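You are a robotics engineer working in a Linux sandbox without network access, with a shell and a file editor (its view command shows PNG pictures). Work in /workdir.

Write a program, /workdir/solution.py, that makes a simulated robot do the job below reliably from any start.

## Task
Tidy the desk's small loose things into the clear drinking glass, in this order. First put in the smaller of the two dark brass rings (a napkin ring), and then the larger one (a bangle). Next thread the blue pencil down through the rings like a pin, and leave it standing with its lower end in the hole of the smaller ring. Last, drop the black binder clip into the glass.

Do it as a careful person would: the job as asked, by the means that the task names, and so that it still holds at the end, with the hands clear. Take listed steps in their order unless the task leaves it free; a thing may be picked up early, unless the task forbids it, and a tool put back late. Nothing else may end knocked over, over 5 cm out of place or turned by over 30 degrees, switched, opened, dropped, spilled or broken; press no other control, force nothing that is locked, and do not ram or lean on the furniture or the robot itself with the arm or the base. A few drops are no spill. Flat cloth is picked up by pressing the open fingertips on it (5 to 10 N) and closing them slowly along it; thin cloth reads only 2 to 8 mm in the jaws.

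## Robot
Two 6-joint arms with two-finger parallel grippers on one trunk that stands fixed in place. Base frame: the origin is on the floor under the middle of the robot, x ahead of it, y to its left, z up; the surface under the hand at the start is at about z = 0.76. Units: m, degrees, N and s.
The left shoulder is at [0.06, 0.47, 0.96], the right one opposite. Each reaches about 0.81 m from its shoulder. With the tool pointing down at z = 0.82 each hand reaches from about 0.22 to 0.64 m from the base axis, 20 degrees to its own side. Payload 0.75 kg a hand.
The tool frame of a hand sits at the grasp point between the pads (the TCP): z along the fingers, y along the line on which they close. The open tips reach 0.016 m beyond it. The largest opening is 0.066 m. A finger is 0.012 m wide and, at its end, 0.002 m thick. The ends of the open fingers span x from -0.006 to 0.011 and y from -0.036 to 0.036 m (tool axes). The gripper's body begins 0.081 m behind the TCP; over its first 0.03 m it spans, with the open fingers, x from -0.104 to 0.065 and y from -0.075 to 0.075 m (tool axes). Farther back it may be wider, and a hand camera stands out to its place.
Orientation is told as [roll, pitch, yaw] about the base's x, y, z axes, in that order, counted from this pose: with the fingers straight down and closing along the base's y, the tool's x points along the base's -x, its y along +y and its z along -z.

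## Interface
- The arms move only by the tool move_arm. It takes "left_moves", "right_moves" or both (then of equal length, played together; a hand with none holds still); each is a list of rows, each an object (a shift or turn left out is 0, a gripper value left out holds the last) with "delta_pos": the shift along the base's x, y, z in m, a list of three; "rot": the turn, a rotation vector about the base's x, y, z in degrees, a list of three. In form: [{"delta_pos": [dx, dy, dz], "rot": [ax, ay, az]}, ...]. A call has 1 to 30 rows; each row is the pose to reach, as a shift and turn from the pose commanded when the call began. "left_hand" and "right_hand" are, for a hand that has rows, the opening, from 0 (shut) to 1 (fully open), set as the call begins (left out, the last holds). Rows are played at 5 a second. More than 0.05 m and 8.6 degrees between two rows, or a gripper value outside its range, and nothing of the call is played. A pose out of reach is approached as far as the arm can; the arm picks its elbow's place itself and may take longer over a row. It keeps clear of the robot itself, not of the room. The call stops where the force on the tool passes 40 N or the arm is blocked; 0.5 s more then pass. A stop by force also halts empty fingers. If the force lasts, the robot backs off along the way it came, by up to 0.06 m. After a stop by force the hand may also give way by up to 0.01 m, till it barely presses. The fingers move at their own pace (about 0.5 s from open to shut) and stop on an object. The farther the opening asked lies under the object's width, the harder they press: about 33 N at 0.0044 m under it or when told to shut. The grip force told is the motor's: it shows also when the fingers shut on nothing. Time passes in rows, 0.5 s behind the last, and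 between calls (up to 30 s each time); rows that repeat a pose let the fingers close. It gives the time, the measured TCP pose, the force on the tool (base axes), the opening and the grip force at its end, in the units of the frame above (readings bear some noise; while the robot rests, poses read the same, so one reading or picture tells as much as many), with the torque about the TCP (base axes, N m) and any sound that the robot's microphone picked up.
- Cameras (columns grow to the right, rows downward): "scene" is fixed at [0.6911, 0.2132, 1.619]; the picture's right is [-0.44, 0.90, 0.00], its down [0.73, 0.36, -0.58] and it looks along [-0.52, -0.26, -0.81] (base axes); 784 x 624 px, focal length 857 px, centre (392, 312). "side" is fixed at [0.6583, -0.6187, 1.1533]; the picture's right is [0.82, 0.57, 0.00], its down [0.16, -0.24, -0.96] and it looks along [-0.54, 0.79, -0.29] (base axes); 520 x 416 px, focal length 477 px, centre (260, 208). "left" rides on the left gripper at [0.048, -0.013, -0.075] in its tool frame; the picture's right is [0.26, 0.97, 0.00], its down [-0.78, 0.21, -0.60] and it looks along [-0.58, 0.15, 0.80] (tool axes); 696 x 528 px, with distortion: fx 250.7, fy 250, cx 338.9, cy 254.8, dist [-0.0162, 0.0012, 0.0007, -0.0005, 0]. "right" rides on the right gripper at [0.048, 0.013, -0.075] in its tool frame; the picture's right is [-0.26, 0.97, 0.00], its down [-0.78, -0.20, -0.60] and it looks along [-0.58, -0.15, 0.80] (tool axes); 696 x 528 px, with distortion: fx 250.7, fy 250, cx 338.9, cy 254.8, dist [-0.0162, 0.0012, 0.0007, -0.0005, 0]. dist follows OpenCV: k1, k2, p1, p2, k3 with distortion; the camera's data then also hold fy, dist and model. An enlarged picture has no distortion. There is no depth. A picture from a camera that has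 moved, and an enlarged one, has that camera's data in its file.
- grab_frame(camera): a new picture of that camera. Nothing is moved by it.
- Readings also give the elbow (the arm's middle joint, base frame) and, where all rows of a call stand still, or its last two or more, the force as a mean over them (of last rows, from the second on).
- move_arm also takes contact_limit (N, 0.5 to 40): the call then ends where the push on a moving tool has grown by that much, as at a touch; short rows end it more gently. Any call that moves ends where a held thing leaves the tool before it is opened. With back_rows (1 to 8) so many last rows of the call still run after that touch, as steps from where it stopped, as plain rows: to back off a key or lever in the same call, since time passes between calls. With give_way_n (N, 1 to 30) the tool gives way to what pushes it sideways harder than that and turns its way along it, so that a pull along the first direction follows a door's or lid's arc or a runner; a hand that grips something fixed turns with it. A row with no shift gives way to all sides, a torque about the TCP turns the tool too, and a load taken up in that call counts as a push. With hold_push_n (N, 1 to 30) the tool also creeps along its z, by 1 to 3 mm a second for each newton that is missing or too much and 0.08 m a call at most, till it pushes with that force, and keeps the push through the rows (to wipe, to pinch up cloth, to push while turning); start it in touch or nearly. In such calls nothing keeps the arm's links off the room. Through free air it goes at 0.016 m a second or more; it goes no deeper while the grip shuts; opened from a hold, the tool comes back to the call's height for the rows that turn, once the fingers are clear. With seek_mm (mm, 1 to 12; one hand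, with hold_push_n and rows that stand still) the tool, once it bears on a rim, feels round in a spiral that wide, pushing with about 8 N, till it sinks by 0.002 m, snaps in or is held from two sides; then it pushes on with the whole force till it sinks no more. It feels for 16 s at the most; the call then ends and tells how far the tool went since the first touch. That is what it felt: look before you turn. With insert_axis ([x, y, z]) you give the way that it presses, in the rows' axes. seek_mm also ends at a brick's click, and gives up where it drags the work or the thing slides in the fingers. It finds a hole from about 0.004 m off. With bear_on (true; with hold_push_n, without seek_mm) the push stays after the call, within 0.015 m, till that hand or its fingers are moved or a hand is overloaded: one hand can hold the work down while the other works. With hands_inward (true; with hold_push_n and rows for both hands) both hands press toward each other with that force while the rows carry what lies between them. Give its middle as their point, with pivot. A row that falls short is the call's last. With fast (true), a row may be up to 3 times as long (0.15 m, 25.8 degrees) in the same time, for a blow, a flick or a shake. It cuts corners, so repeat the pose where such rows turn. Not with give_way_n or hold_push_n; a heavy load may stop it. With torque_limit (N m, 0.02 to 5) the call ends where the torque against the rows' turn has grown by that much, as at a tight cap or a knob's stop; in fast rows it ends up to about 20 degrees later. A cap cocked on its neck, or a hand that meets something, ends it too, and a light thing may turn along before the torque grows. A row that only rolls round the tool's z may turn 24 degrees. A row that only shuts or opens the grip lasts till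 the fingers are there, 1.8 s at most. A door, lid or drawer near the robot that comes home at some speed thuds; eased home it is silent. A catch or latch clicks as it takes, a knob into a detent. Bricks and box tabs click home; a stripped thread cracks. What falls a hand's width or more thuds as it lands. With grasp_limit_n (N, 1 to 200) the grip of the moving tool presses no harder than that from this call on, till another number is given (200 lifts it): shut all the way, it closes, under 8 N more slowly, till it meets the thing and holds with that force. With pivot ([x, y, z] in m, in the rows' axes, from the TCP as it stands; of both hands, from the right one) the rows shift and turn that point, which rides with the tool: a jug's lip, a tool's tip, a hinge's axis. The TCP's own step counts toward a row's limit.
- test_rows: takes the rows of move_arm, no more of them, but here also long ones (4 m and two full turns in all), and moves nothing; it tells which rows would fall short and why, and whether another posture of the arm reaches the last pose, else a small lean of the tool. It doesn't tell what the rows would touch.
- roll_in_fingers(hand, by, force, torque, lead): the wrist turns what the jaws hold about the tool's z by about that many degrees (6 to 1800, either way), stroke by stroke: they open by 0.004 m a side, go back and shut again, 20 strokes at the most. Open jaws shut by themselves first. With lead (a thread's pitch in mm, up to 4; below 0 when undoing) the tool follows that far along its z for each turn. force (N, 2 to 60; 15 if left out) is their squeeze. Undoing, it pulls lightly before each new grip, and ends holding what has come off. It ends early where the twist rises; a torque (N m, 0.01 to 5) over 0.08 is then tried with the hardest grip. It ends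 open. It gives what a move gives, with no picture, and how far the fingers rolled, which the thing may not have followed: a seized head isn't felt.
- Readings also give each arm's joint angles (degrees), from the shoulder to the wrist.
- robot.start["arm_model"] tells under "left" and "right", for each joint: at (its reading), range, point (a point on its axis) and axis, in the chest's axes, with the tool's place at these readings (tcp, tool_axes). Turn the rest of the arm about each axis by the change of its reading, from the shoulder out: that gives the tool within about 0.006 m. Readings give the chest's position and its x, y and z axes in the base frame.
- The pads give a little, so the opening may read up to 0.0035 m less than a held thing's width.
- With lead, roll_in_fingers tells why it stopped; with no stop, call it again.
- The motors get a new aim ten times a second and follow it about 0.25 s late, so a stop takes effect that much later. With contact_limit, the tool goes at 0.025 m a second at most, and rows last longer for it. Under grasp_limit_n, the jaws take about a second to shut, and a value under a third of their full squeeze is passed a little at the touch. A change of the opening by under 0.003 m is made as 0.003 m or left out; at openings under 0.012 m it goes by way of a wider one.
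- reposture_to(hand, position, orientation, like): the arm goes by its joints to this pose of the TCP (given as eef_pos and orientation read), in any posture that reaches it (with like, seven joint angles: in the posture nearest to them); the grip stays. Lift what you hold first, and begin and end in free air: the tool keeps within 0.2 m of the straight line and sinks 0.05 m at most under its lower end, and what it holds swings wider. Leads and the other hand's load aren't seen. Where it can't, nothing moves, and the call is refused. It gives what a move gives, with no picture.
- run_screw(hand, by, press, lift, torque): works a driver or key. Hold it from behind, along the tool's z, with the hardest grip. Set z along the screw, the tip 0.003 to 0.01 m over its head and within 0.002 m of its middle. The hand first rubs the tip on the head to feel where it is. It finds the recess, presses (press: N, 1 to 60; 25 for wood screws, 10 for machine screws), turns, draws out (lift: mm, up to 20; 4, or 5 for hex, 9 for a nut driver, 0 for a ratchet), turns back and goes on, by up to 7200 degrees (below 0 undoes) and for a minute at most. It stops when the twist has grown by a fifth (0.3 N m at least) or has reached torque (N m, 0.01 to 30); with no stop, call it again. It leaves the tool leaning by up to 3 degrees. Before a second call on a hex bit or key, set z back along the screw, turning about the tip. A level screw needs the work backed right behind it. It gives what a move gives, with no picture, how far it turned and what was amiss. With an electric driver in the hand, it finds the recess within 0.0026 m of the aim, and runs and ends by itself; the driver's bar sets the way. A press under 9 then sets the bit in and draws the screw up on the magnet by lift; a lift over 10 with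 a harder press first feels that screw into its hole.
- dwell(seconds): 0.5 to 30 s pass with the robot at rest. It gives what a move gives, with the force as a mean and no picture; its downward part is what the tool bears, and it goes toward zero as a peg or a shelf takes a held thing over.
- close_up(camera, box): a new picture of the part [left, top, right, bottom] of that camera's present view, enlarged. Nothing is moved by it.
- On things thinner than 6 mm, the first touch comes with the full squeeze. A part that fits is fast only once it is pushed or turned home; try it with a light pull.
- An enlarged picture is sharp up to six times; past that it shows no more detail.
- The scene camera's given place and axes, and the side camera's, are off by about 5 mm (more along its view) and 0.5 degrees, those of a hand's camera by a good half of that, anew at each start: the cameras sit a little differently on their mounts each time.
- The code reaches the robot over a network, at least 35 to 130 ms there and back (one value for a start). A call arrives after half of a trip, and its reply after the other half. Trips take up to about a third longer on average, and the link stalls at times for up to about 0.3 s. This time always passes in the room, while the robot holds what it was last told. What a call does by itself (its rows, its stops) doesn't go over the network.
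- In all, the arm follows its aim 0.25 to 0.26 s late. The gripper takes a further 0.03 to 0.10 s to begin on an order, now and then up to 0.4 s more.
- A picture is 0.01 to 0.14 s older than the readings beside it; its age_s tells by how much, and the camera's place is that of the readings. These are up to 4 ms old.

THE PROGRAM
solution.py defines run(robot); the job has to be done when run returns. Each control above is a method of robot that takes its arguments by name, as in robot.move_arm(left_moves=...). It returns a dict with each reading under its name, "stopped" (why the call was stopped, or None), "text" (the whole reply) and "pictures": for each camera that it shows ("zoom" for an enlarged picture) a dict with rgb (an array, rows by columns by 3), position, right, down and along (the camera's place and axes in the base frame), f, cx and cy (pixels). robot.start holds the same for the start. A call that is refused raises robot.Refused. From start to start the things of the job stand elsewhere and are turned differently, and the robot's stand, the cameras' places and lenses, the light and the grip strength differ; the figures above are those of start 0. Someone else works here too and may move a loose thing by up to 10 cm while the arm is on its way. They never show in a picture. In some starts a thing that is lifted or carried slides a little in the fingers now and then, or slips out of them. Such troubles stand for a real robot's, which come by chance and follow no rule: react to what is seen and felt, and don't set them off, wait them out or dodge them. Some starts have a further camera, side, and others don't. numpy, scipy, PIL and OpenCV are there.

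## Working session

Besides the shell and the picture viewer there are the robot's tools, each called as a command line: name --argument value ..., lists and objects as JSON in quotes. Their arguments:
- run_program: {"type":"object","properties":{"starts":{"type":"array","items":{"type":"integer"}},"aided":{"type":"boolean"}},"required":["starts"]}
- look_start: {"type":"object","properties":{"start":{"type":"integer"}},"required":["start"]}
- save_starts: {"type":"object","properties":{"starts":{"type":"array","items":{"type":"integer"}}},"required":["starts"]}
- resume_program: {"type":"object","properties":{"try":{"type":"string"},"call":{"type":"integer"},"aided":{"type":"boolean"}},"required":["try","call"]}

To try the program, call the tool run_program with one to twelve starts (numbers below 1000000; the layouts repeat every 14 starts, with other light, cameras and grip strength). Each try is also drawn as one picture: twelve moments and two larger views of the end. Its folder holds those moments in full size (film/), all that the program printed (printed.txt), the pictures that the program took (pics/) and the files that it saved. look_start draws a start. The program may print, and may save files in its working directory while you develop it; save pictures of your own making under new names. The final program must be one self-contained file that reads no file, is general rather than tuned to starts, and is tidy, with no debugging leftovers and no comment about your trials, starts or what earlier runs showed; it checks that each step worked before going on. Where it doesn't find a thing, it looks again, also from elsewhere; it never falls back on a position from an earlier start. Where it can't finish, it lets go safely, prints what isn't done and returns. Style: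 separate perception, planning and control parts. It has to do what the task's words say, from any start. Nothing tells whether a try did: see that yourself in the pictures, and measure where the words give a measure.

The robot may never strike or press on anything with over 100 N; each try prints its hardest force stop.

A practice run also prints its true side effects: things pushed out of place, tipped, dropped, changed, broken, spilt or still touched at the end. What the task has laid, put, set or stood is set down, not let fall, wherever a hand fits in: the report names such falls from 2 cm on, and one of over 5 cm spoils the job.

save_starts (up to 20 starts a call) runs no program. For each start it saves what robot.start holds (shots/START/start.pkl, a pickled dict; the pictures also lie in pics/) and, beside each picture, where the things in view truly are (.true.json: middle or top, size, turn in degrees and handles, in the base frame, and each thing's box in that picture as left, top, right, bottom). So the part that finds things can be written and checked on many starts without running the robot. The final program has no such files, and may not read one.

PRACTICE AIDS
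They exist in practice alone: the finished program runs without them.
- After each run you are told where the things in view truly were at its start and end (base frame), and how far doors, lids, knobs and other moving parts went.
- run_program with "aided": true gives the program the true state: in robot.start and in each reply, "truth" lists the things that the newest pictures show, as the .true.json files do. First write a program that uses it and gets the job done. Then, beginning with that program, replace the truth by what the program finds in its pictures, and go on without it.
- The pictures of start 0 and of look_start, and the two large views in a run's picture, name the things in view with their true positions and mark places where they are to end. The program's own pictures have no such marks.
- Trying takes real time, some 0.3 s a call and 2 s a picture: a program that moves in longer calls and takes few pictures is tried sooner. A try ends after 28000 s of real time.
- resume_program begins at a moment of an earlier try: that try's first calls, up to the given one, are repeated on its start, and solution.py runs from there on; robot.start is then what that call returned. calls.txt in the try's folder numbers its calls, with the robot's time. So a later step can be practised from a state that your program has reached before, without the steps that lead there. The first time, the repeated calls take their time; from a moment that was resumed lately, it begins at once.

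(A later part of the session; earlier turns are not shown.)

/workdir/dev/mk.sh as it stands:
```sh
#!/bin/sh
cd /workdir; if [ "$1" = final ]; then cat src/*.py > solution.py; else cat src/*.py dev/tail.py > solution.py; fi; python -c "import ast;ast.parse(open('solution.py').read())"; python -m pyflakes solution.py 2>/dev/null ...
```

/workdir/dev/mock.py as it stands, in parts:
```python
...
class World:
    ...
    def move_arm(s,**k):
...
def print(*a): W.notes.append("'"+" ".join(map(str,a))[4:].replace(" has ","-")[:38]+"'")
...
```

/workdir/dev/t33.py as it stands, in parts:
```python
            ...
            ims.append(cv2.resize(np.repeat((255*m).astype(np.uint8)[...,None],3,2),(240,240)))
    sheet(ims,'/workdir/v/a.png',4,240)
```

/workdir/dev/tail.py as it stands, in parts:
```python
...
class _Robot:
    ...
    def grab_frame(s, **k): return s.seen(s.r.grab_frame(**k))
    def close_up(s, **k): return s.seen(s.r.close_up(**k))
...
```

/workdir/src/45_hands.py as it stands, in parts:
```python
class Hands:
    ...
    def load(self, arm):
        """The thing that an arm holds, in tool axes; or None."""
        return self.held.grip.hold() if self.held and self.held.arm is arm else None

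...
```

run_program --starts '[69,70,71,72,73,74]'

```text
start 69: the program ran to its end; ended at 393 s after 274 calls; force stops 0; side effects: none; picture: runs/039_start69/film.png
truly, at the start (base frame, m): napkin ring middle [0.39, -0.152, 0.766], turned 102.0 degrees; tumbler middle [0.36, 0.026, 0.806], turned 104.0 degrees; brass bangle middle [0.508, -0.069, 0.766], turned -155.0 degrees; pencil middle [0.338, 0.182, 0.764], turned -89.0 degrees; binder clip middle [0.558, 0.039, 0.768], turned -68.0 degrees; lid middle [0.675, 0.13, 0.844], turned -90.0 degrees; lid middle [0.64, 0.07, 0.799], turned -90.0 degrees; letter middle [0.51, -0.345, 0.787], its own corners [[0.373, -0.268, 0.79], [0.401, -0.455, 0.77], [0.647, -0.422, 0.789], [0.618, -0.235, 0.766]], 100% lying open; balm jar middle [0.64, 0.07, 0.781], turned -90.0 degrees; stapled manual middle [0.525, -0.31, 0.763], turned -82.0 degrees; vitamin bottle middle [0.675, 0.13, 0.804], turned -90.0 degrees
truly, at the end (base frame, m): napkin ring middle [0.357, 0.019, 0.778], turned 49.0 degrees; tumbler middle [0.36, 0.025, 0.806], turned 103.0 degrees; brass bangle middle [0.36, 0.026, 0.834], turned 148.0 degrees; pencil middle [0.387, 0.035, 0.846], turned -161.0 degrees; binder clip middle [0.365, 0.026, 0.785], turned 7.0 degrees; letter middle [0.51, -0.345, 0.787], its own corners [[0.373, -0.268, 0.79], [0.401, -0.455, 0.77], [0.647, -0.422, 0.789], [0.618, -0.235, 0.766]], 100% lying open; keyboard middle [0.545, -0.425, 0.778], turned -52.0 degrees; legal pad middle [0.47, -0.58, 0.763], turned 10.0 degrees; stapled manual middle [0.525, -0.31, 0.763], turned -82.0 degrees; file folder middle [0.57, 0.45, 0.764], turned -30.0 degrees; keyboard enter key middle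 [0.585, -0.472, 0.786], slid to -0.0 (shut 0.0, open 0.003); stapled report middle [0.6, 0.42, 0.773], turned -70.0 degrees; file folder middle [0.61, 0.426, 0.781], turned 14.0 degrees; letter middle [0.65, 0.42, 0.803], its own corners [[0.474, 0.413, 0.803], [0.613, 0.247, 0.803], [0.826, 0.427, 0.803], [0.688, 0.592, 0.803]], 100% lying open; stapled report middle [0.64, 0.42, 0.79], turned -30.0 degrees; file folder middle [0.65, 0.402, 0.798], turned 58.0 degrees
truly, parts that move: keyboard enter key slides from 0 (shut) to 3 (open) mm: -0 at the start, -0 to -0 on the way, -0 at the end; monitor power key slides from 0 (shut) to 3 (open) mm: -0 at the start, -0 to -0 on the way, -0 at the end; keyboard print key slides from 0 (shut) to 3 (open) mm: -0 at the start, -0 to -0 on the way, -0 at the end

start 70: the program ran to its end; ended at 348 s after 230 calls; force stops 0; side effects: none; picture: runs/039_start70/film.png
truly, at the start (base frame, m): napkin ring middle [0.239, -0.02, 0.766], turned 6.0 degrees; tumbler middle [0.391, 0.005, 0.806], turned 66.0 degrees; brass bangle middle [0.275, -0.122, 0.766], turned 121.0 degrees; pencil middle [0.239, 0.182, 0.764], turned 73.0 degrees; binder clip middle [0.484, -0.068, 0.768], turned 14.0 degrees; lid middle [0.575, 0.03, 0.844], turned -90.0 degrees; lid middle [0.54, -0.03, 0.799], turned -90.0 degrees; vitamin bottle middle [0.575, 0.03, 0.804], turned -90.0 degrees; usb stick middle [0.54, -0.2, 0.764], turned -20.0 degrees; balm jar middle [0.54, -0.03, 0.781], turned -90.0 degrees; monitor middle [0.7, -0.215, 0.975], turned -88.0 degrees; lid middle [0.67, 0.09, 0.879], turned -90.0 degrees; file folder middle [0.55, 0.302, 0.798], turned 58.0 degrees; stapled report middle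 [0.5, 0.32, 0.773], turned -70.0 degrees; file folder middle [0.51, 0.326, 0.781], turned 14.0 degrees; letter middle [0.55, 0.32, 0.803], its own corners [[0.374, 0.313, 0.803], [0.513, 0.148, 0.803], [0.726, 0.327, 0.803], [0.588, 0.492, 0.803]], 100% lying open
truly, at the end (base frame, m): napkin ring middle [0.39, 0.011, 0.778], turned -93.0 degrees; tumbler middle [0.389, 0.009, 0.806], turned 64.0 degrees; brass bangle middle [0.389, 0.01, 0.834], turned -17.0 degrees; pencil middle [0.365, 0.003, 0.85], turned 13.0 degrees; binder clip middle [0.397, 0.014, 0.808], turned -80.0 degrees; letter middle [0.41, -0.445, 0.787], its own corners [[0.273, -0.368, 0.79], [0.301, -0.555, 0.77], [0.547, -0.522, 0.789], [0.518, -0.335, 0.766]], 100% lying open; stapled manual middle [0.425, -0.41, 0.763], turned -82.0 degrees; keyboard middle [0.445, -0.525, 0.778], turned -52.0 degrees; file folder middle [0.47, 0.35, 0.764], turned -30.0 degrees; file folder middle [0.51, 0.326, 0.781], turned 14.0 degrees; stapled report middle [0.5, 0.32, 0.773], turned -70.0 degrees; keyboard enter key middle [0.485, -0.572, 0.786], slid to -0.0 (shut 0.0, open 0.003); letter middle [0.55, 0.32, 0.803], its own corners [[0.374, 0.313, 0.803], [0.513, 0.148, 0.803], [0.726, 0.327, 0.803], [0.588, 0.492, 0.803]], 100% lying open; stapled report middle [0.54, 0.32, 0.79], turned -30.0 degrees; computer backup key middle [0.537, 0.695, 0.95], slid to -0.0 (shut 0.0, open 0.003); file folder middle [0.55, 0.302, 0.798], turned 58.0 degrees
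truly, parts that move: keyboard enter key slides from 0 (shut) to 3 (open) mm: -0 at the start, -0 to -0 on the way, -0 at the end; keyboard print key slides from 0 (shut) to 3 (open) mm: -0 at the start, -0 to -0 on the way, -0 at the end; computer backup key slides from 0 (shut) to 3 (open) mm: -0 at the start, -0 to -0 on the way, -0 at the end; computer eject key slides from 0 (shut) to 3 (open) mm: -0 at the start, -0 to -0 on the way, -0 at the end; disc tray slides from 0 (shut) to 140 (open) mm: 0 at the start, 0 to 0 on the way, 0 at the end

start 71: the program ran to its end; ended at 420 s after 293 calls; force stops 0; side effects: none; picture: runs/039_start71/film.png
truly, at the start (base frame, m): napkin ring middle [0.239, -0.064, 0.766], turned 177.0 degrees; tumbler middle [0.328, 0.035, 0.806], turned 72.0 degrees; brass bangle middle [0.459, 0.037, 0.766], turned 16.0 degrees; pencil middle [0.374, 0.234, 0.764], turned -179.0 degrees; binder clip middle [0.418, -0.116, 0.768], turned 176.0 degrees; letter middle [0.41, -0.345, 0.787], its own corners [[0.273, -0.268, 0.79], [0.301, -0.455, 0.77], [0.547, -0.422, 0.789], [0.518, -0.235, 0.766]], 100% lying open; stapled manual middle [0.425, -0.31, 0.763], turned -82.0 degrees; usb stick middle [0.54, -0.1, 0.764], turned -20.0 degrees; monitor middle [0.7, -0.115, 0.975], turned -88.0 degrees; lid middle [0.575, 0.13, 0.844], turned -90.0 degrees; lid middle [0.54, 0.07, 0.799], turned -90.0 degrees; balm jar middle [0.54, 0.07, 0.781], turned -90.0 degrees; keyboard middle [0.445, -0.425, 0.778], turned -52.0 degrees; vitamin bottle middle [0.575, 0.13, 0.804], turned -90.0 degrees; monitor power key middle [0.661, -0.342, 0.863], slid to -0.0 (shut 0.0, open 0.003); keyboard enter key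 middle [0.485, -0.472, 0.786], slid to -0.0 (shut 0.0, open 0.003)
truly, at the end (base frame, m): napkin ring middle [0.328, 0.032, 0.778], turned -63.0 degrees; tumbler middle [0.327, 0.034, 0.806], turned 73.0 degrees; brass bangle middle [0.327, 0.036, 0.831], turned -131.0 degrees; pencil middle [0.319, 0.049, 0.853], turned -68.0 degrees; binder clip middle [0.329, 0.019, 0.836], turned -163.0 degrees; letter middle [0.41, -0.345, 0.787], its own corners [[0.273, -0.268, 0.79], [0.301, -0.455, 0.77], [0.547, -0.422, 0.789], [0.518, -0.235, 0.766]], 100% lying open; keyboard middle [0.445, -0.425, 0.778], turned -52.0 degrees; keyboard enter key middle [0.485, -0.472, 0.786], slid to -0.0 (shut 0.0, open 0.003); stapled manual middle [0.425, -0.31, 0.763], turned -82.0 degrees; legal pad middle [0.37, -0.58, 0.763], turned 10.0 degrees; file folder middle [0.47, 0.45, 0.764], turned -30.0 degrees; file folder middle [0.51, 0.426, 0.781], turned 14.0 degrees; stapled report middle [0.5, 0.42, 0.773], turned -70.0 degrees; letter middle [0.55, 0.42, 0.803], its own corners [[0.374, 0.413, 0.803], [0.513, 0.248, 0.803], [0.726, 0.427, 0.803], [0.588, 0.592, 0.803]], 100% lying open; stapled report middle [0.54, 0.42, 0.79], turned -30.0 degrees; file folder middle [0.55, 0.402, 0.798], turned 58.0 degrees
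truly, parts that move: monitor power key slides from 0 (shut) to 3 (open) mm: -0 at the start, -0 to -0 on the way, -0 at the end; keyboard enter key slides from 0 (shut) to 3 (open) mm: -0 at the start, -0 to -0 on the way, -0 at the end; keyboard print key slides from 0 (shut) to 3 (open) mm: -0 at the start, -0 to -0 on the way, -0 at the end
Not done: the binder clip lies on the mouth of the glass

start 72: the program ran to its end; ended at 548 s after 395 calls; force stops 0; side effects: none; picture: runs/039_start72/film.png
truly, at the start (base frame, m): napkin ring middle [0.265, 0.001, 0.766], turned 59.0 degrees; tumbler middle [0.418, 0.05, 0.806], turned 180.0 degrees; brass bangle middle [0.271, -0.223, 0.766], turned -155.0 degrees; pencil middle [0.404, 0.125, 0.764], turned 177.0 degrees; binder clip middle [0.52, -0.136, 0.768], turned -154.0 degrees; lid middle [0.575, 0.03, 0.844], turned -90.0 degrees; lid middle [0.54, -0.03, 0.799], turned -90.0 degrees; vitamin bottle middle [0.575, 0.03, 0.804], turned -90.0 degrees; stapled report middle [0.5, 0.32, 0.773], turned -70.0 degrees; file folder middle [0.55, 0.302, 0.798], turned 58.0 degrees; file folder middle [0.51, 0.326, 0.781], turned 14.0 degrees; letter middle [0.55, 0.32, 0.803], its own corners [[0.374, 0.313, 0.803], [0.513, 0.148, 0.803], [0.726, 0.327, 0.803], [0.588, 0.492, 0.803]], 100% lying open; balm jar middle [0.54, -0.03, 0.781], turned -90.0 degrees; stapled report middle [0.54, 0.32, 0.79], turned -30.0 degrees; file folder middle [0.47, 0.35, 0.764], turned -30.0 degrees; lid middle [0.67, 0.09, 0.879], turned -90.0 degrees
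truly, at the end (base frame, m): napkin ring middle [0.421, 0.044, 0.778], turned 131.0 degrees; tumbler middle [0.417, 0.05, 0.806], turned 179.0 degrees; brass bangle middle [0.417, 0.05, 0.834], turned -113.0 degrees; pencil middle [0.387, 0.046, 0.848], turned 13.0 degrees; binder clip middle [0.425, 0.05, 0.798], turned -138.0 degrees; letter middle [0.41, -0.445, 0.787], its own corners [[0.273, -0.368, 0.79], [0.301, -0.555, 0.77], [0.547, -0.522, 0.789], [0.518, -0.335, 0.766]], 100% lying open; stapled manual middle [0.425, -0.41, 0.763], turned -82.0 degrees; keyboard middle [0.445, -0.525, 0.778], turned -52.0 degrees; file folder middle [0.47, 0.35, 0.764], turned -30.0 degrees; keyboard enter key middle [0.485, -0.572, 0.786], slid to -0.0 (shut 0.0, open 0.003); file folder middle [0.51, 0.326, 0.781], turned 14.0 degrees; stapled report middle [0.5, 0.32, 0.773], turned -70.0 degrees; letter middle [0.55, 0.32, 0.803], its own corners [[0.374, 0.313, 0.803], [0.513, 0.148, 0.803], [0.726, 0.327, 0.803], [0.588, 0.492, 0.803]], 100% lying open; stapled report middle [0.54, 0.32, 0.79], turned -30.0 degrees; file folder middle [0.55, 0.302, 0.798], turned 58.0 degrees; keyboard print key middle [0.551, -0.563, 0.786], slid to -0.0 (shut 0.0, open 0.003)
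truly, parts that move: keyboard enter key slides from 0 (shut) to 3 (open) mm: -0 at the start, -0 to -0 on the way, -0 at the end; keyboard print key slides from 0 (shut) to 3 (open) mm: -0 at the start, -0 to -0 on the way, -0 at the end; computer backup key slides from 0 (shut) to 3 (open) mm: -0 at the start, -0 to -0 on the way, -0 at the end; computer eject key slides from 0 (shut) to 3 (open) mm: -0 at the start, -0 to -0 on the way, -0 at the end; monitor power key slides from 0 (shut) to 3 (open) mm: -0 at the start, -0 to -0 on the way, -0 at the end
a move was stopped: stopped in row 9 (left hand): the held thing left the tool; the commanded pose is now the measured one
a move was stopped: stopped in row 6 (left hand): the held thing left the tool; the commanded pose is now the measured one
the pencil has moved
the pencil does not lie still

start 73: the program ran to its end; ended at 460 s after 318 calls; force stops 0; side effects: none; picture: runs/039_start73/film.png
truly, at the start (base frame, m): napkin ring middle [0.337, -0.112, 0.766], turned -177.0 degrees; tumbler middle [0.396, 0.072, 0.806], turned 77.0 degrees; brass bangle middle [0.422, -0.054, 0.766], turned -98.0 degrees; pencil middle [0.272, 0.172, 0.764], turned -104.0 degrees; binder clip middle [0.53, 0.008, 0.768], turned -166.0 degrees; lid middle [0.575, 0.13, 0.844], turned -90.0 degrees; lid middle [0.54, 0.07, 0.799], turned -90.0 degrees; balm jar middle [0.54, 0.07, 0.781], turned -90.0 degrees; letter middle [0.41, -0.345, 0.787], its own corners [[0.273, -0.268, 0.79], [0.301, -0.455, 0.77], [0.547, -0.422, 0.789], [0.518, -0.235, 0.766]], 100% lying open; vitamin bottle middle [0.575, 0.13, 0.804], turned -90.0 degrees; stapled manual middle [0.425, -0.31, 0.763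], turned -82.0 degrees; usb stick middle [0.54, -0.1, 0.764], turned -20.0 degrees; monitor middle [0.7, -0.115, 0.975], turned -88.0 degrees; lid middle [0.67, 0.19, 0.879], turned -90.0 degrees; keyboard middle [0.445, -0.425, 0.778], turned -52.0 degrees; glasses case middle [0.65, 0.07, 0.78], turned -80.0 degrees
truly, at the end (base frame, m): napkin ring middle [0.462, 0.113, 0.778], turned -42.0 degrees; tumbler middle [0.464, 0.115, 0.806], turned 77.0 degrees; brass bangle middle [0.464, 0.115, 0.834], turned -51.0 degrees; pencil middle [0.445, 0.134, 0.85], turned -38.0 degrees; binder clip middle [0.47, 0.123, 0.842], turned -6.0 degrees; letter middle [0.41, -0.345, 0.787], its own corners [[0.273, -0.268, 0.79], [0.301, -0.455, 0.77], [0.547, -0.422, 0.789], [0.518, -0.235, 0.766]], 100% lying open; keyboard middle [0.445, -0.425, 0.778], turned -52.0 degrees; keyboard enter key middle [0.486, -0.472, 0.786], slid to -0.0 (shut 0.0, open 0.003); file folder middle [0.47, 0.45, 0.764], turned -30.0 degrees; stapled manual middle [0.425, -0.31, 0.763], turned -82.0 degrees; file folder middle [0.51, 0.426, 0.781], turned 14.0 degrees; legal pad middle [0.37, -0.58, 0.763], turned 10.0 degrees; stapled report middle [0.5, 0.42, 0.773], turned -70.0 degrees; letter middle [0.55, 0.42, 0.803], its own corners [[0.374, 0.413, 0.803], [0.512, 0.248, 0.803], [0.726, 0.427, 0.803], [0.587, 0.592, 0.803]], 100% lying open; stapled report middle [0.54, 0.42, 0.79], turned -30.0 degrees; file folder middle [0.55, 0.402, 0.798], turned 58.0 degrees
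truly, parts that move: monitor power key slides from 0 (shut) to 3 (open) mm: -0 at the start, -0 to -0 on the way, -0 at the end; keyboard enter key slides from 0 (shut) to 3 (open) mm: -0 at the start, -0 to -0 on the way, -0 at the end; keyboard print key slides from 0 (shut) to 3 (open) mm: -0 at the start, -0 to -0 on the way, -0 at the end
the glass has moved
the fingers missed the binder clip

start 74: the program ran to its end; ended at 499 s after 335 calls; force stops 0; side effects: none; picture: runs/039_start74/film.png
truly, at the start (base frame, m): napkin ring middle [0.333, -0.12, 0.766], turned -119.0 degrees; tumbler middle [0.33, 0.1, 0.806], turned -90.0 degrees; brass bangle middle [0.37, -0.009, 0.766], turned -115.0 degrees; pencil middle [0.314, 0.17, 0.764], turned 174.0 degrees; binder clip middle [0.472, -0.007, 0.768], turned 180.0 degrees; lid middle [0.575, 0.13, 0.844], turned -90.0 degrees; lid middle [0.54, 0.07, 0.799], turned -90.0 degrees; letter middle [0.41, -0.345, 0.787], its own corners [[0.273, -0.268, 0.79], [0.301, -0.455, 0.77], [0.547, -0.422, 0.789], [0.518, -0.235, 0.766]], 100% lying open; balm jar middle [0.54, 0.07, 0.781], turned -90.0 degrees; stapled manual middle [0.425, -0.31, 0.763], turned -82.0 degrees; vitamin bottle middle [0.575, 0.13, 0.804], turned -90.0 degrees; usb stick middle [0.54, -0.1, 0.764], turned -20.0 degrees; monitor middle [0.7, -0.115, 0.975], turned -88.0 degrees; lid middle [0.67, 0.19, 0.879], turned -90.0 degrees
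truly, at the end (base frame, m): napkin ring middle [0.335, 0.095, 0.778], turned -97.0 degrees; tumbler middle [0.33, 0.1, 0.806], turned -90.0 degrees; brass bangle middle [0.329, 0.101, 0.834], turned 158.0 degrees; pencil middle [0.342, 0.122, 0.853], turned -100.0 degrees; binder clip middle [0.325, 0.093, 0.797], turned -163.0 degrees; letter middle [0.41, -0.345, 0.787], its own corners [[0.273, -0.268, 0.79], [0.301, -0.455, 0.77], [0.547, -0.422, 0.789], [0.518, -0.235, 0.766]], 100% lying open; keyboard middle [0.445, -0.425, 0.778], turned -52.0 degrees; keyboard enter key middle [0.486, -0.472, 0.786], slid to -0.0 (shut 0.0, open 0.003); legal pad middle [0.37, -0.58, 0.763], turned 10.0 degrees; file folder middle [0.47, 0.45, 0.764], turned -30.0 degrees; stapled manual middle [0.425, -0.31, 0.763], turned -82.0 degrees; file folder middle [0.51, 0.426, 0.781], turned 14.0 degrees; stapled report middle [0.5, 0.42, 0.773], turned -70.0 degrees; letter middle [0.55, 0.42, 0.803], its own corners [[0.374, 0.413, 0.803], [0.512, 0.248, 0.803], [0.726, 0.427, 0.803], [0.587, 0.592, 0.803]], 100% lying open; stapled report middle [0.54, 0.42, 0.79], turned -30.0 degrees; file folder middle [0.55, 0.402, 0.798], turned 58.0 degrees
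truly, parts that move: monitor power key slides from 0 (shut) to 3 (open) mm: -0 at the start, -0 to -0 on the way, -0 at the end; keyboard enter key slides from 0 (shut) to 3 (open) mm: -0 at the start, -0 to -0 on the way, -0 at the end; keyboard print key slides from 0 (shut) to 3 (open) mm: -0 at the start, -0 to -0 on the way, -0 at the end; computer eject key slides from 0 (shut) to 3 (open) mm: -0 at the start, -0 to -0 on the way, -0 at the end
the pencil has slipped
the pencil has slipped
```

```bash
cd /workdir; md5sum solution.py; for s in 71 73; do ls runs/039_start$s/film; ls runs/039_start$s/pics | grep png | tail -22 | tr '\n' ' '; echo; done
```

```text
29d0e4cfb215323e40a111e9fbec6f68  solution.py
00_0s.png
01_46s.png
02_60s.png
03_89s.png
04_112s.png
05_140s.png
06_167s.png
07_201s.png
08_254s.png
09_299s.png
10_342s.png
11_420s.png
188_zoom.png 191_scene.png 192_zoom.png 196_right.png 198_right.png 199_scene.png 215_right.png 217_right.png 222_right.png 235_scene.png 238_zoom.png 239_zoom.png 245_right.png 247_right.png 252_right.png 278_zoom.png 279_zoom.png 285_right.png 287_right.png 292_right.png 319_zoom.png 320_zoom.png 
00_0s.png
01_45s.png
02_70s.png
03_93s.png
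04_125s.png
05_150s.png
06_192s.png
07_239s.png
08_309s.png
09_364s.png
10_445s.png
11_460s.png
205_zoom.png 208_scene.png 209_zoom.png 213_right.png 215_right.png 216_scene.png 240_scene.png 241_zoom.png 244_right.png 247_right.png 248_scene.png 295_scene.png 296_zoom.png 301_left.png 303_left.png 304_scene.png 325_left.png 327_left.png 332_left.png 345_scene.png 348_zoom.png 349_zoom.png 
```

View /workdir/runs/039_start71/film.png

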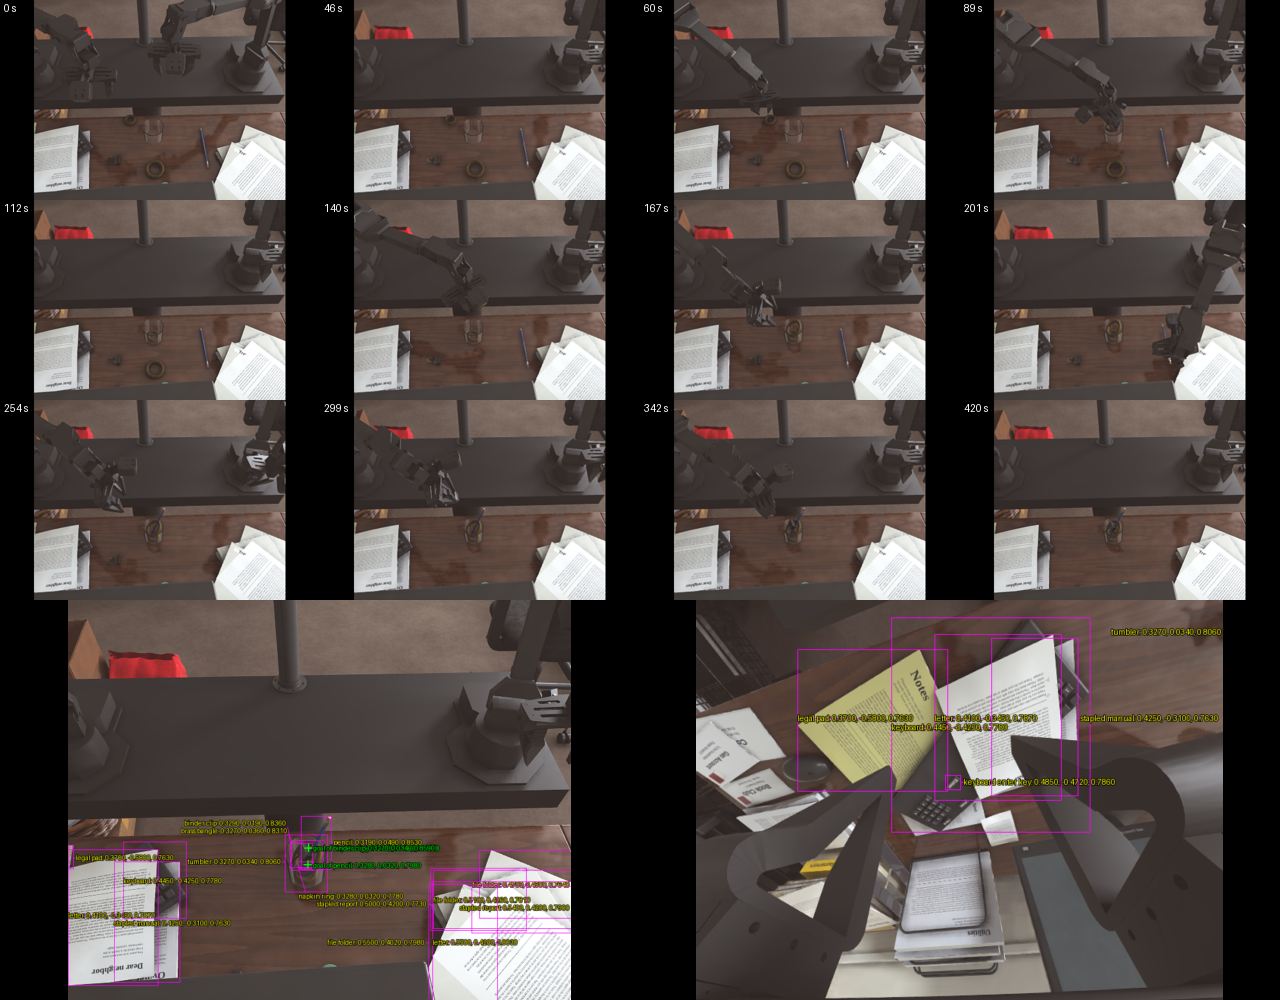

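```bash
cd /workdir; cat > dev/zs.py <<'E'
import sys,cv2,numpy as np
ims=[]
for a in sys.argv[1:]:
    run,n=a.split(':'); import glob
    f=glob.glob(f'/workdir/runs/{run}/pics/{n}_*.png')[0]; im=cv2.imread(f).astype(float)
    im=np.clip(im*110/np.median(im),0,255).astype(np.uint8); k=400/max(im.shape[:2]); im=cv2.resize(im,None,fx=k,fy=k,interpolation=cv2.INTER_AREA)
    o=np.zeros((400,400,3),np.uint8); o[:im.shape[0],:im.shape[1]]=im; cv2.putText(o,run[-2:]+':'+n,(4,18),0,0.6,(0,255,255),2); ims.append(o)
while len(ims)%3: ims.append(0*ims[0])
cv2.imwrite('/workdir/v/a.png',np.vstack([np.hstack(ims[i:i+3]) for i in range(0,len(ims),3)]))
E
python dev/zs.py 039_start71:192 039_start71:238 039_start71:239 039_start71:222 039_start71:319 039_start71:320 039_start73:332 039_start73:348 039_start73:349
```

```text
(no output)
```

View /workdir/v/a.png

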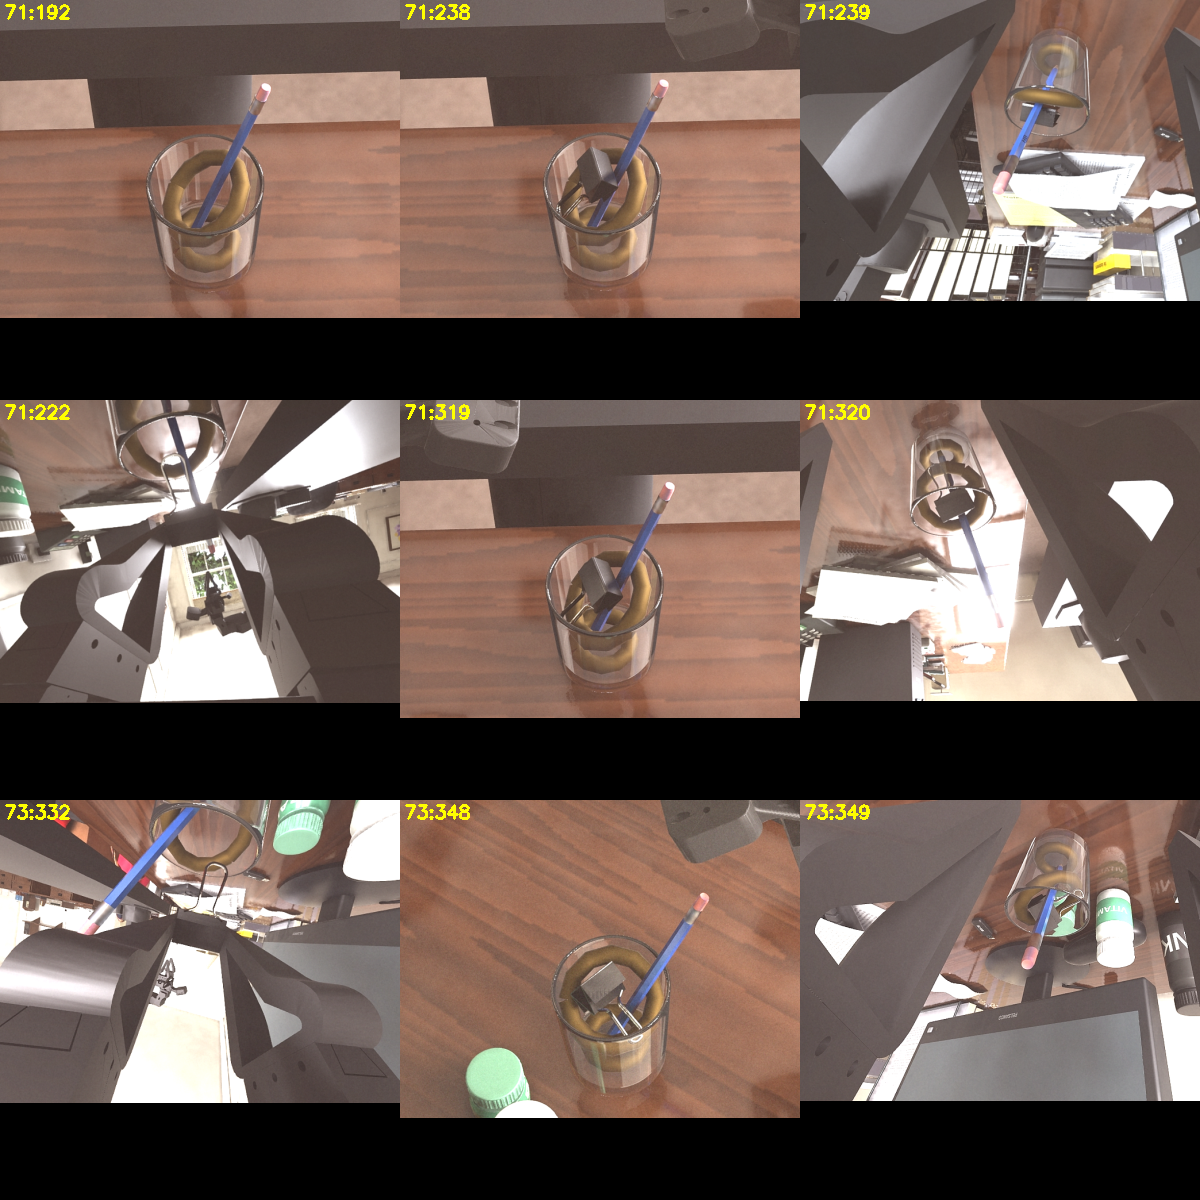

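```bash
cd /workdir; python - <<'E'
import cv2
im=cv2.imread('runs/039_start71/film.png'); cv2.imwrite('v/a.png',cv2.resize(im[800:920,170:480],None,fx=4,fy=4,interpolation=cv2.INTER_CUBIC))
E
ls shots/0 shots/0/pics 2>/dev/null | head -30; python - <<'E'
import json,glob
f=glob.glob('/workdir/shots/0/pics/*scene*.true.json')[0]
d=json.load(open(f)); d=d if isinstance(d,list) else d.get('things',d)
for t in d:
    if any(k in t.get('name','') for k in ('clip','tumbler','goal','bangle')): print(t)
E
sed -n '215,240p' runs/039_start71/calls.txt | tr '\n' ';'
```

```text
shots/0:
pics
start.pkl

shots/0/pics:
000_left.json
000_left.png
000_left.true.json
000_right.json
000_right.png
000_right.true.json
000_scene.json
000_scene.png
000_scene.true.json
000_side.json
000_side.png
000_side.true.json
{'name': 'tumbler', 'centre': [0.391, 0.005, 0.806], 'size': [0.08, 0.078, 0.092], 'yaw': 66.0, 'tilt': 0, 'foot_top_z': [0.76, 0.852], 'box': [297, 431, 380, 537]}
{'name': 'brass bangle', 'centre': [0.275, -0.122, 0.766], 'size': [0.077, 0.077, 0.017], 'yaw': 121.0, 'tilt': 0, 'foot_top_z': [0.758, 0.774], 'box': [262, 347, 324, 401]}
{'name': 'binder clip', 'centre': [0.484, -0.068, 0.768], 'size': [0.032, 0.053, 0.017], 'yaw': 14.0, 'tilt': 0, 'foot_top_z': [0.76, 0.777], 'box': [207, 528, 262, 566]}
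215 335.6 s move_arm;216 336.9 s move_arm;217 342.4 s move_arm;218 343.8 s move_arm;219 343.8 s grab_frame;220 344.9 s move_arm;221 344.9 s grab_frame;222 346.0 s move_arm;223 346.8 s move_arm;224 347.6 s move_arm;225 348.3 s move_arm;226 348.4 s grab_frame;227 349.2 s move_arm;228 350.0 s move_arm;229 350.7 s move_arm;230 351.5 s move_arm;231 352.2 s move_arm;232 353.0 s move_arm;233 353.7 s move_arm;234 354.5 s move_arm;235 355.2 s move_arm;236 356.0 s move_arm;237 356.7 s move_arm;238 357.5 s move_arm;239 358.2 s move_arm;240 359.0 s move_arm;
```

View /workdir/v/a.png

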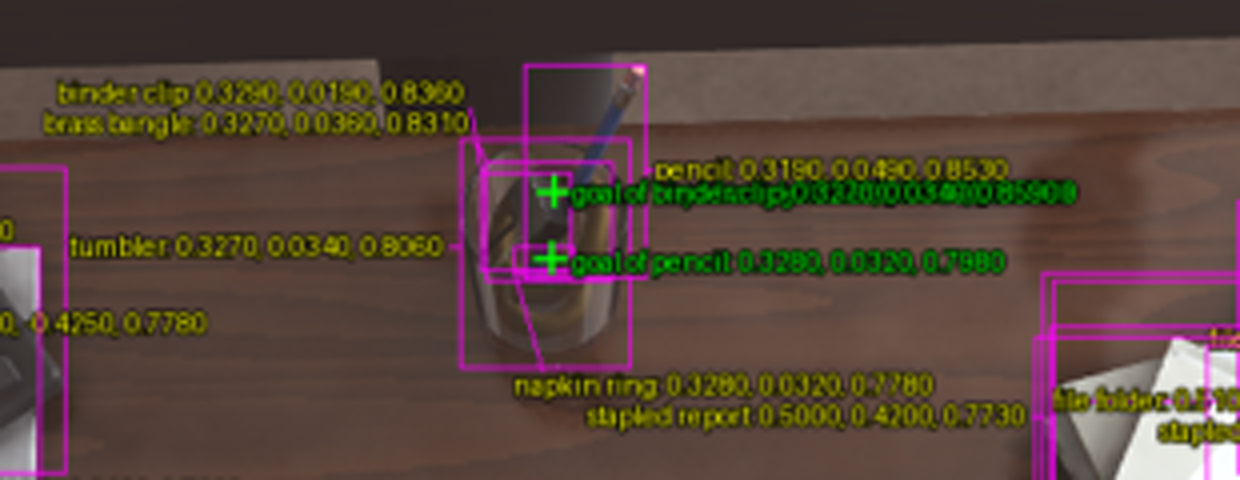

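```bash
cd /workdir; grep -n -v move_arm runs/039_start71/calls.txt | tail -24 | cut -d: -f2 | tr '\n' ';'; echo; sed -n '194,212p' runs/039_start71/calls.txt | tr '\n' ';'; echo; echo; grep -v move_arm runs/039_start73/calls.txt | tail -14 | tr '\n' ';'; echo;  sed -n '296,316p' runs/039_start73/calls.txt | tr '\n' ';'; python -c "import mujoco" ; python -c "import numba"; which gcc g++ cc
```

```text
159 244.3 s close_up;165 257.4 s close_up;166 258.1 s close_up;169 265.5 s grab_frame;170 266.0 s close_up;173 281.9 s grab_frame;175 283.3 s grab_frame;176 283.7 s grab_frame;191 300.5 s grab_frame;193 301.7 s grab_frame;198 305.8 s grab_frame;210 321.9 s grab_frame;213 328.9 s close_up;214 329.5 s close_up;219 343.8 s grab_frame;221 344.9 s grab_frame;226 348.4 s grab_frame;251 370.2 s close_up;252 370.7 s close_up;257 384.5 s grab_frame;259 385.8 s grab_frame;264 388.9 s grab_frame;290 410.9 s close_up;291 411.7 s close_up;
194 303.5 s move_arm;195 304.2 s move_arm;196 305.0 s move_arm;197 305.7 s move_arm;198 305.8 s grab_frame;199 307.0 s move_arm;200 307.8 s move_arm;201 308.5 s move_arm;202 309.3 s move_arm;203 310.6 s move_arm;204 311.4 s move_arm;205 312.9 s move_arm;206 314.3 s move_arm;207 315.9 s move_arm;208 320.5 s move_arm;209 321.9 s move_arm;210 321.9 s grab_frame;211 327.6 s move_arm;212 328.9 s move_arm;

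217 324.9 s grab_frame;219 326.8 s grab_frame;220 327.3 s grab_frame;265 375.8 s grab_frame;266 376.2 s close_up;270 398.1 s grab_frame;272 400.0 s grab_frame;273 400.4 s grab_frame;293 424.0 s grab_frame;295 425.4 s grab_frame;300 429.7 s grab_frame;312 446.5 s grab_frame;315 452.9 s close_up;316 453.8 s close_up;
296 427.2 s move_arm;297 428.0 s move_arm;298 428.8 s move_arm;299 429.6 s move_arm;300 429.7 s grab_frame;301 431.0 s move_arm;302 431.8 s move_arm;303 432.6 s move_arm;304 433.4 s move_arm;305 434.8 s move_arm;306 435.6 s move_arm;307 436.8 s move_arm;308 438.3 s move_arm;309 439.9 s move_arm;310 445.0 s move_arm;311 446.4 s move_arm;312 446.5 s grab_frame;313 451.4 s move_arm;314 452.8 s move_arm;315 452.9 s close_up;316 453.8 s close_up;Traceback (most recent call last):
  File "<string>", line 1, in <module>
    import numba
ModuleNotFoundError: No module named 'numba'
which: no gcc in (/usr/local/sbin:/usr/local/bin:/usr/sbin:/usr/bin:/sbin:/bin)
which: no g++ in (/usr/local/sbin:/usr/local/bin:/usr/sbin:/usr/bin:/sbin:/bin)
which: no cc in (/usr/local/sbin:/usr/local/bin:/usr/sbin:/usr/bin:/sbin:/bin)
```

```bash
cd /workdir; cat > dev/probe_drop.py <<'E'
import numpy as np
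def run(robot):
    r = robot.start
    side = min(("left", "right"), key=lambda s: abs(r[s + "_finger_gap"] - 0.031) + abs(r[s + "_eef_pos"][2] - 0.87))
    print(side, r[side + "_eef_pos"], r[side + "_orientation"], r[side + "_finger_gap"], r[side + "_wrist_force"])
    def show():
        seen = {}
        for cam in ("scene", side):
            p = robot.grab_frame(camera=cam)
            seen.update({t["name"]: t for t in p["truth"]})
            if cam == "scene":
                b = seen["tumbler"]["box"]; robot.close_up(camera=cam, box=[b[0] - 35, b[1] - 60, b[2] + 35, b[3] + 10])
        g = np.array(seen["tumbler"]["centre"]) * [1, 1, 0]
        for n in ("brass bangle", "pencil", "binder clip"):
            if n in seen: t = seen[n]; print("  ", n, np.round(1000 * (t["centre"] - g)), t["yaw"], t["tilt"], t["foot_top_z"])
    show()
    robot.move_arm(**{side + "_moves": [{}, {}], side + "_hand": 0.039 / 0.066})
    show()
E
cp dev/probe_drop.py solution.py
```

```text
(no output)
```

resume_program --try "039_start71" --call 204 --aided true

```text
start 71: the program crashed; ended at 311 s after 1 calls; force stops 0; side effects: binder clip is still touched; picture: runs/040_start71/film.png
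truly, at the start (base frame, m): napkin ring middle [0.239, -0.064, 0.766], turned 177.0 degrees; tumbler middle [0.328, 0.035, 0.806], turned 72.0 degrees; brass bangle middle [0.459, 0.037, 0.766], turned 16.0 degrees; pencil middle [0.374, 0.234, 0.764], turned -179.0 degrees; binder clip middle [0.418, -0.116, 0.768], turned 176.0 degrees; letter middle [0.41, -0.345, 0.787], its own corners [[0.273, -0.268, 0.79], [0.301, -0.455, 0.77], [0.547, -0.422, 0.789], [0.518, -0.235, 0.766]], 100% lying open; stapled manual middle [0.425, -0.31, 0.763], turned -82.0 degrees; usb stick middle [0.54, -0.1, 0.764], turned -20.0 degrees; monitor middle [0.7, -0.115, 0.975], turned -88.0 degrees; lid middle [0.575, 0.13, 0.844], turned -90.0 degrees; lid middle [0.54, 0.07, 0.799], turned -90.0 degrees; balm jar middle [0.54, 0.07, 0.781], turned -90.0 degrees; keyboard middle [0.445, -0.425, 0.778], turned -52.0 degrees; vitamin bottle middle [0.575, 0.13, 0.804], turned -90.0 degrees; monitor power key middle [0.661, -0.342, 0.863], slid to -0.0 (shut 0.0, open 0.003); keyboard enter key middle [0.485, -0.472, 0.786], slid to -0.0 (shut 0.0, open 0.003)
truly, at the end (base frame, m): napkin ring middle [0.327, 0.035, 0.778], turned -63.0 degrees; tumbler middle [0.327, 0.035, 0.806], turned 73.0 degrees; brass bangle middle [0.327, 0.035, 0.834], turned -132.0 degrees; pencil middle [0.318, 0.048, 0.854], turned -68.0 degrees; binder clip middle [0.328, 0.011, 0.854], turned -170.0 degrees; lid middle [0.54, 0.07, 0.799], turned -90.0 degrees; balm jar middle [0.54, 0.07, 0.781], turned -90.0 degrees; usb stick middle [0.54, -0.1, 0.764], turned -20.0 degrees; lid middle [0.575, 0.13, 0.844], turned -90.0 degrees; vitamin bottle middle [0.575, 0.13, 0.804], turned -90.0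 degrees; glasses case middle [0.65, 0.07, 0.78], turned -80.0 degrees; file folder middle [0.47, 0.45, 0.764], turned -30.0 degrees; file folder middle [0.51, 0.426, 0.781], turned 14.0 degrees; stapled report middle [0.5, 0.42, 0.773], turned -70.0 degrees; stapled manual middle [0.425, -0.31, 0.763], turned -82.0 degrees; letter middle [0.55, 0.42, 0.803], its own corners [[0.374, 0.413, 0.803], [0.513, 0.248, 0.803], [0.726, 0.427, 0.803], [0.588, 0.592, 0.803]], 100% lying open
truly, parts that move: monitor power key slides from 0 (shut) to 3 (open) mm: -0 at the start, -0 to -0 on the way, -0 at the end; keyboard enter key slides from 0 (shut) to 3 (open) mm: -0 at the start, -0 to -0 on the way, -0 at the end; keyboard print key slides from 0 (shut) to 3 (open) mm: -0 at the start, -0 to -0 on the way, -0 at the end
right [0.3299, 0.0145, 0.8786] [-0.2, -60.2, 99.3] 0.031 [0.3, -0.1, 4.8]
Traceback (most recent call last):
  File "solution.py", line 16, in run
    show()
    ~~~~^^
  File "solution.py", line 12, in show
    b = seen["tumbler"]["box"]; robot.close_up(camera=cam, box=[b[0] - 35, b[1] - 60, b[2] + 35, b[3] + 10])
        ~~~~~~~~~~~~~~~^^^^^^^
KeyError: 'box'
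```

resume_program --try "039_start73" --call 306 --aided true

```text
start 73: the program crashed; ended at 436 s after 1 calls; force stops 0; side effects: binder clip is still touched; binder clip does not stay where it was left; picture: runs/041_start73/film.png
truly, at the start (base frame, m): napkin ring middle [0.337, -0.112, 0.766], turned -177.0 degrees; tumbler middle [0.396, 0.072, 0.806], turned 77.0 degrees; brass bangle middle [0.422, -0.054, 0.766], turned -98.0 degrees; pencil middle [0.272, 0.172, 0.764], turned -104.0 degrees; binder clip middle [0.53, 0.008, 0.768], turned -166.0 degrees; lid middle [0.575, 0.13, 0.844], turned -90.0 degrees; lid middle [0.54, 0.07, 0.799], turned -90.0 degrees; balm jar middle [0.54, 0.07, 0.781], turned -90.0 degrees; letter middle [0.41, -0.345, 0.787], its own corners [[0.273, -0.268, 0.79], [0.301, -0.455, 0.77], [0.547, -0.422, 0.789], [0.518, -0.235, 0.766]], 100% lying open; vitamin bottle middle [0.575, 0.13, 0.804], turned -90.0 degrees; stapled manual middle [0.425, -0.31, 0.763], turned -82.0 degrees; usb stick middle [0.54, -0.1, 0.764], turned -20.0 degrees; monitor middle [0.7, -0.115, 0.975], turned -88.0 degrees; lid middle [0.67, 0.19, 0.879], turned -90.0 degrees; keyboard middle [0.445, -0.425, 0.778], turned -52.0 degrees; glasses case middle [0.65, 0.07, 0.78], turned -80.0 degrees
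truly, at the end (base frame, m): napkin ring middle [0.462, 0.113, 0.778], turned -42.0 degrees; tumbler middle [0.464, 0.115, 0.806], turned 77.0 degrees; brass bangle middle [0.464, 0.115, 0.834], turned -51.0 degrees; pencil middle [0.445, 0.133, 0.85], turned -38.0 degrees; binder clip middle [0.479, 0.137, 0.856], turned -17.0 degrees; lid middle [0.575, 0.13, 0.844], turned -90.0 degrees; lid middle [0.54, 0.07, 0.799], turned -90.0 degrees; vitamin bottle middle [0.575, 0.13, 0.804], turned -90.0 degrees; balm jar middle [0.54, 0.07, 0.781], turned -90.0 degrees; lid middle [0.67, 0.19, 0.879], turned -90.0 degrees; ink bottle middle [0.67, 0.19, 0.821], turned -90.0 degrees; glasses case middle [0.65, 0.07, 0.78], turned -80.0 degrees; usb stick middle [0.54, -0.1, 0.764], turned -20.0 degrees; file folder middle [0.55, 0.402, 0.798], turned 58.0 degrees; letter middle [0.55, 0.42, 0.803], its own corners [[0.374, 0.413, 0.803], [0.512, 0.248, 0.803], [0.726, 0.427, 0.803], [0.587, 0.592, 0.803]], 100% lying open; stapled report middle [0.5, 0.42, 0.773], turned -70.0 degrees
truly, parts that move: monitor power key slides from 0 (shut) to 3 (open) mm: -0 at the start, -0 to -0 on the way, -0 at the end; keyboard print key slides from 0 (shut) to 3 (open) mm: -0 at the start, -0 to -0 on the way, -0 at the end
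left [0.4793, 0.1393, 0.8809] [-4.2, -59.8, -101.7] 0.031 [4.9, -1.2, 4.9]
Traceback (most recent call last):
  File "solution.py", line 16, in run
    show()
    ~~~~^^
  File "solution.py", line 12, in show
    b = seen["tumbler"]["box"]; robot.close_up(camera=cam, box=[b[0] - 35, b[1] - 60, b[2] + 35, b[3] + 10])
        ~~~~~~~~~~~~~~~^^^^^^^
KeyError: 'box'
```

```bash
cd /workdir; sh dev/mk.sh final; md5sum solution.py; ls runs | tail -3; ls runs/04[01]*/pics | grep png
```

```text
29d0e4cfb215323e40a111e9fbec6f68  solution.py
039_start74
040_start71
041_start73
234_scene.png
342_scene.png
```

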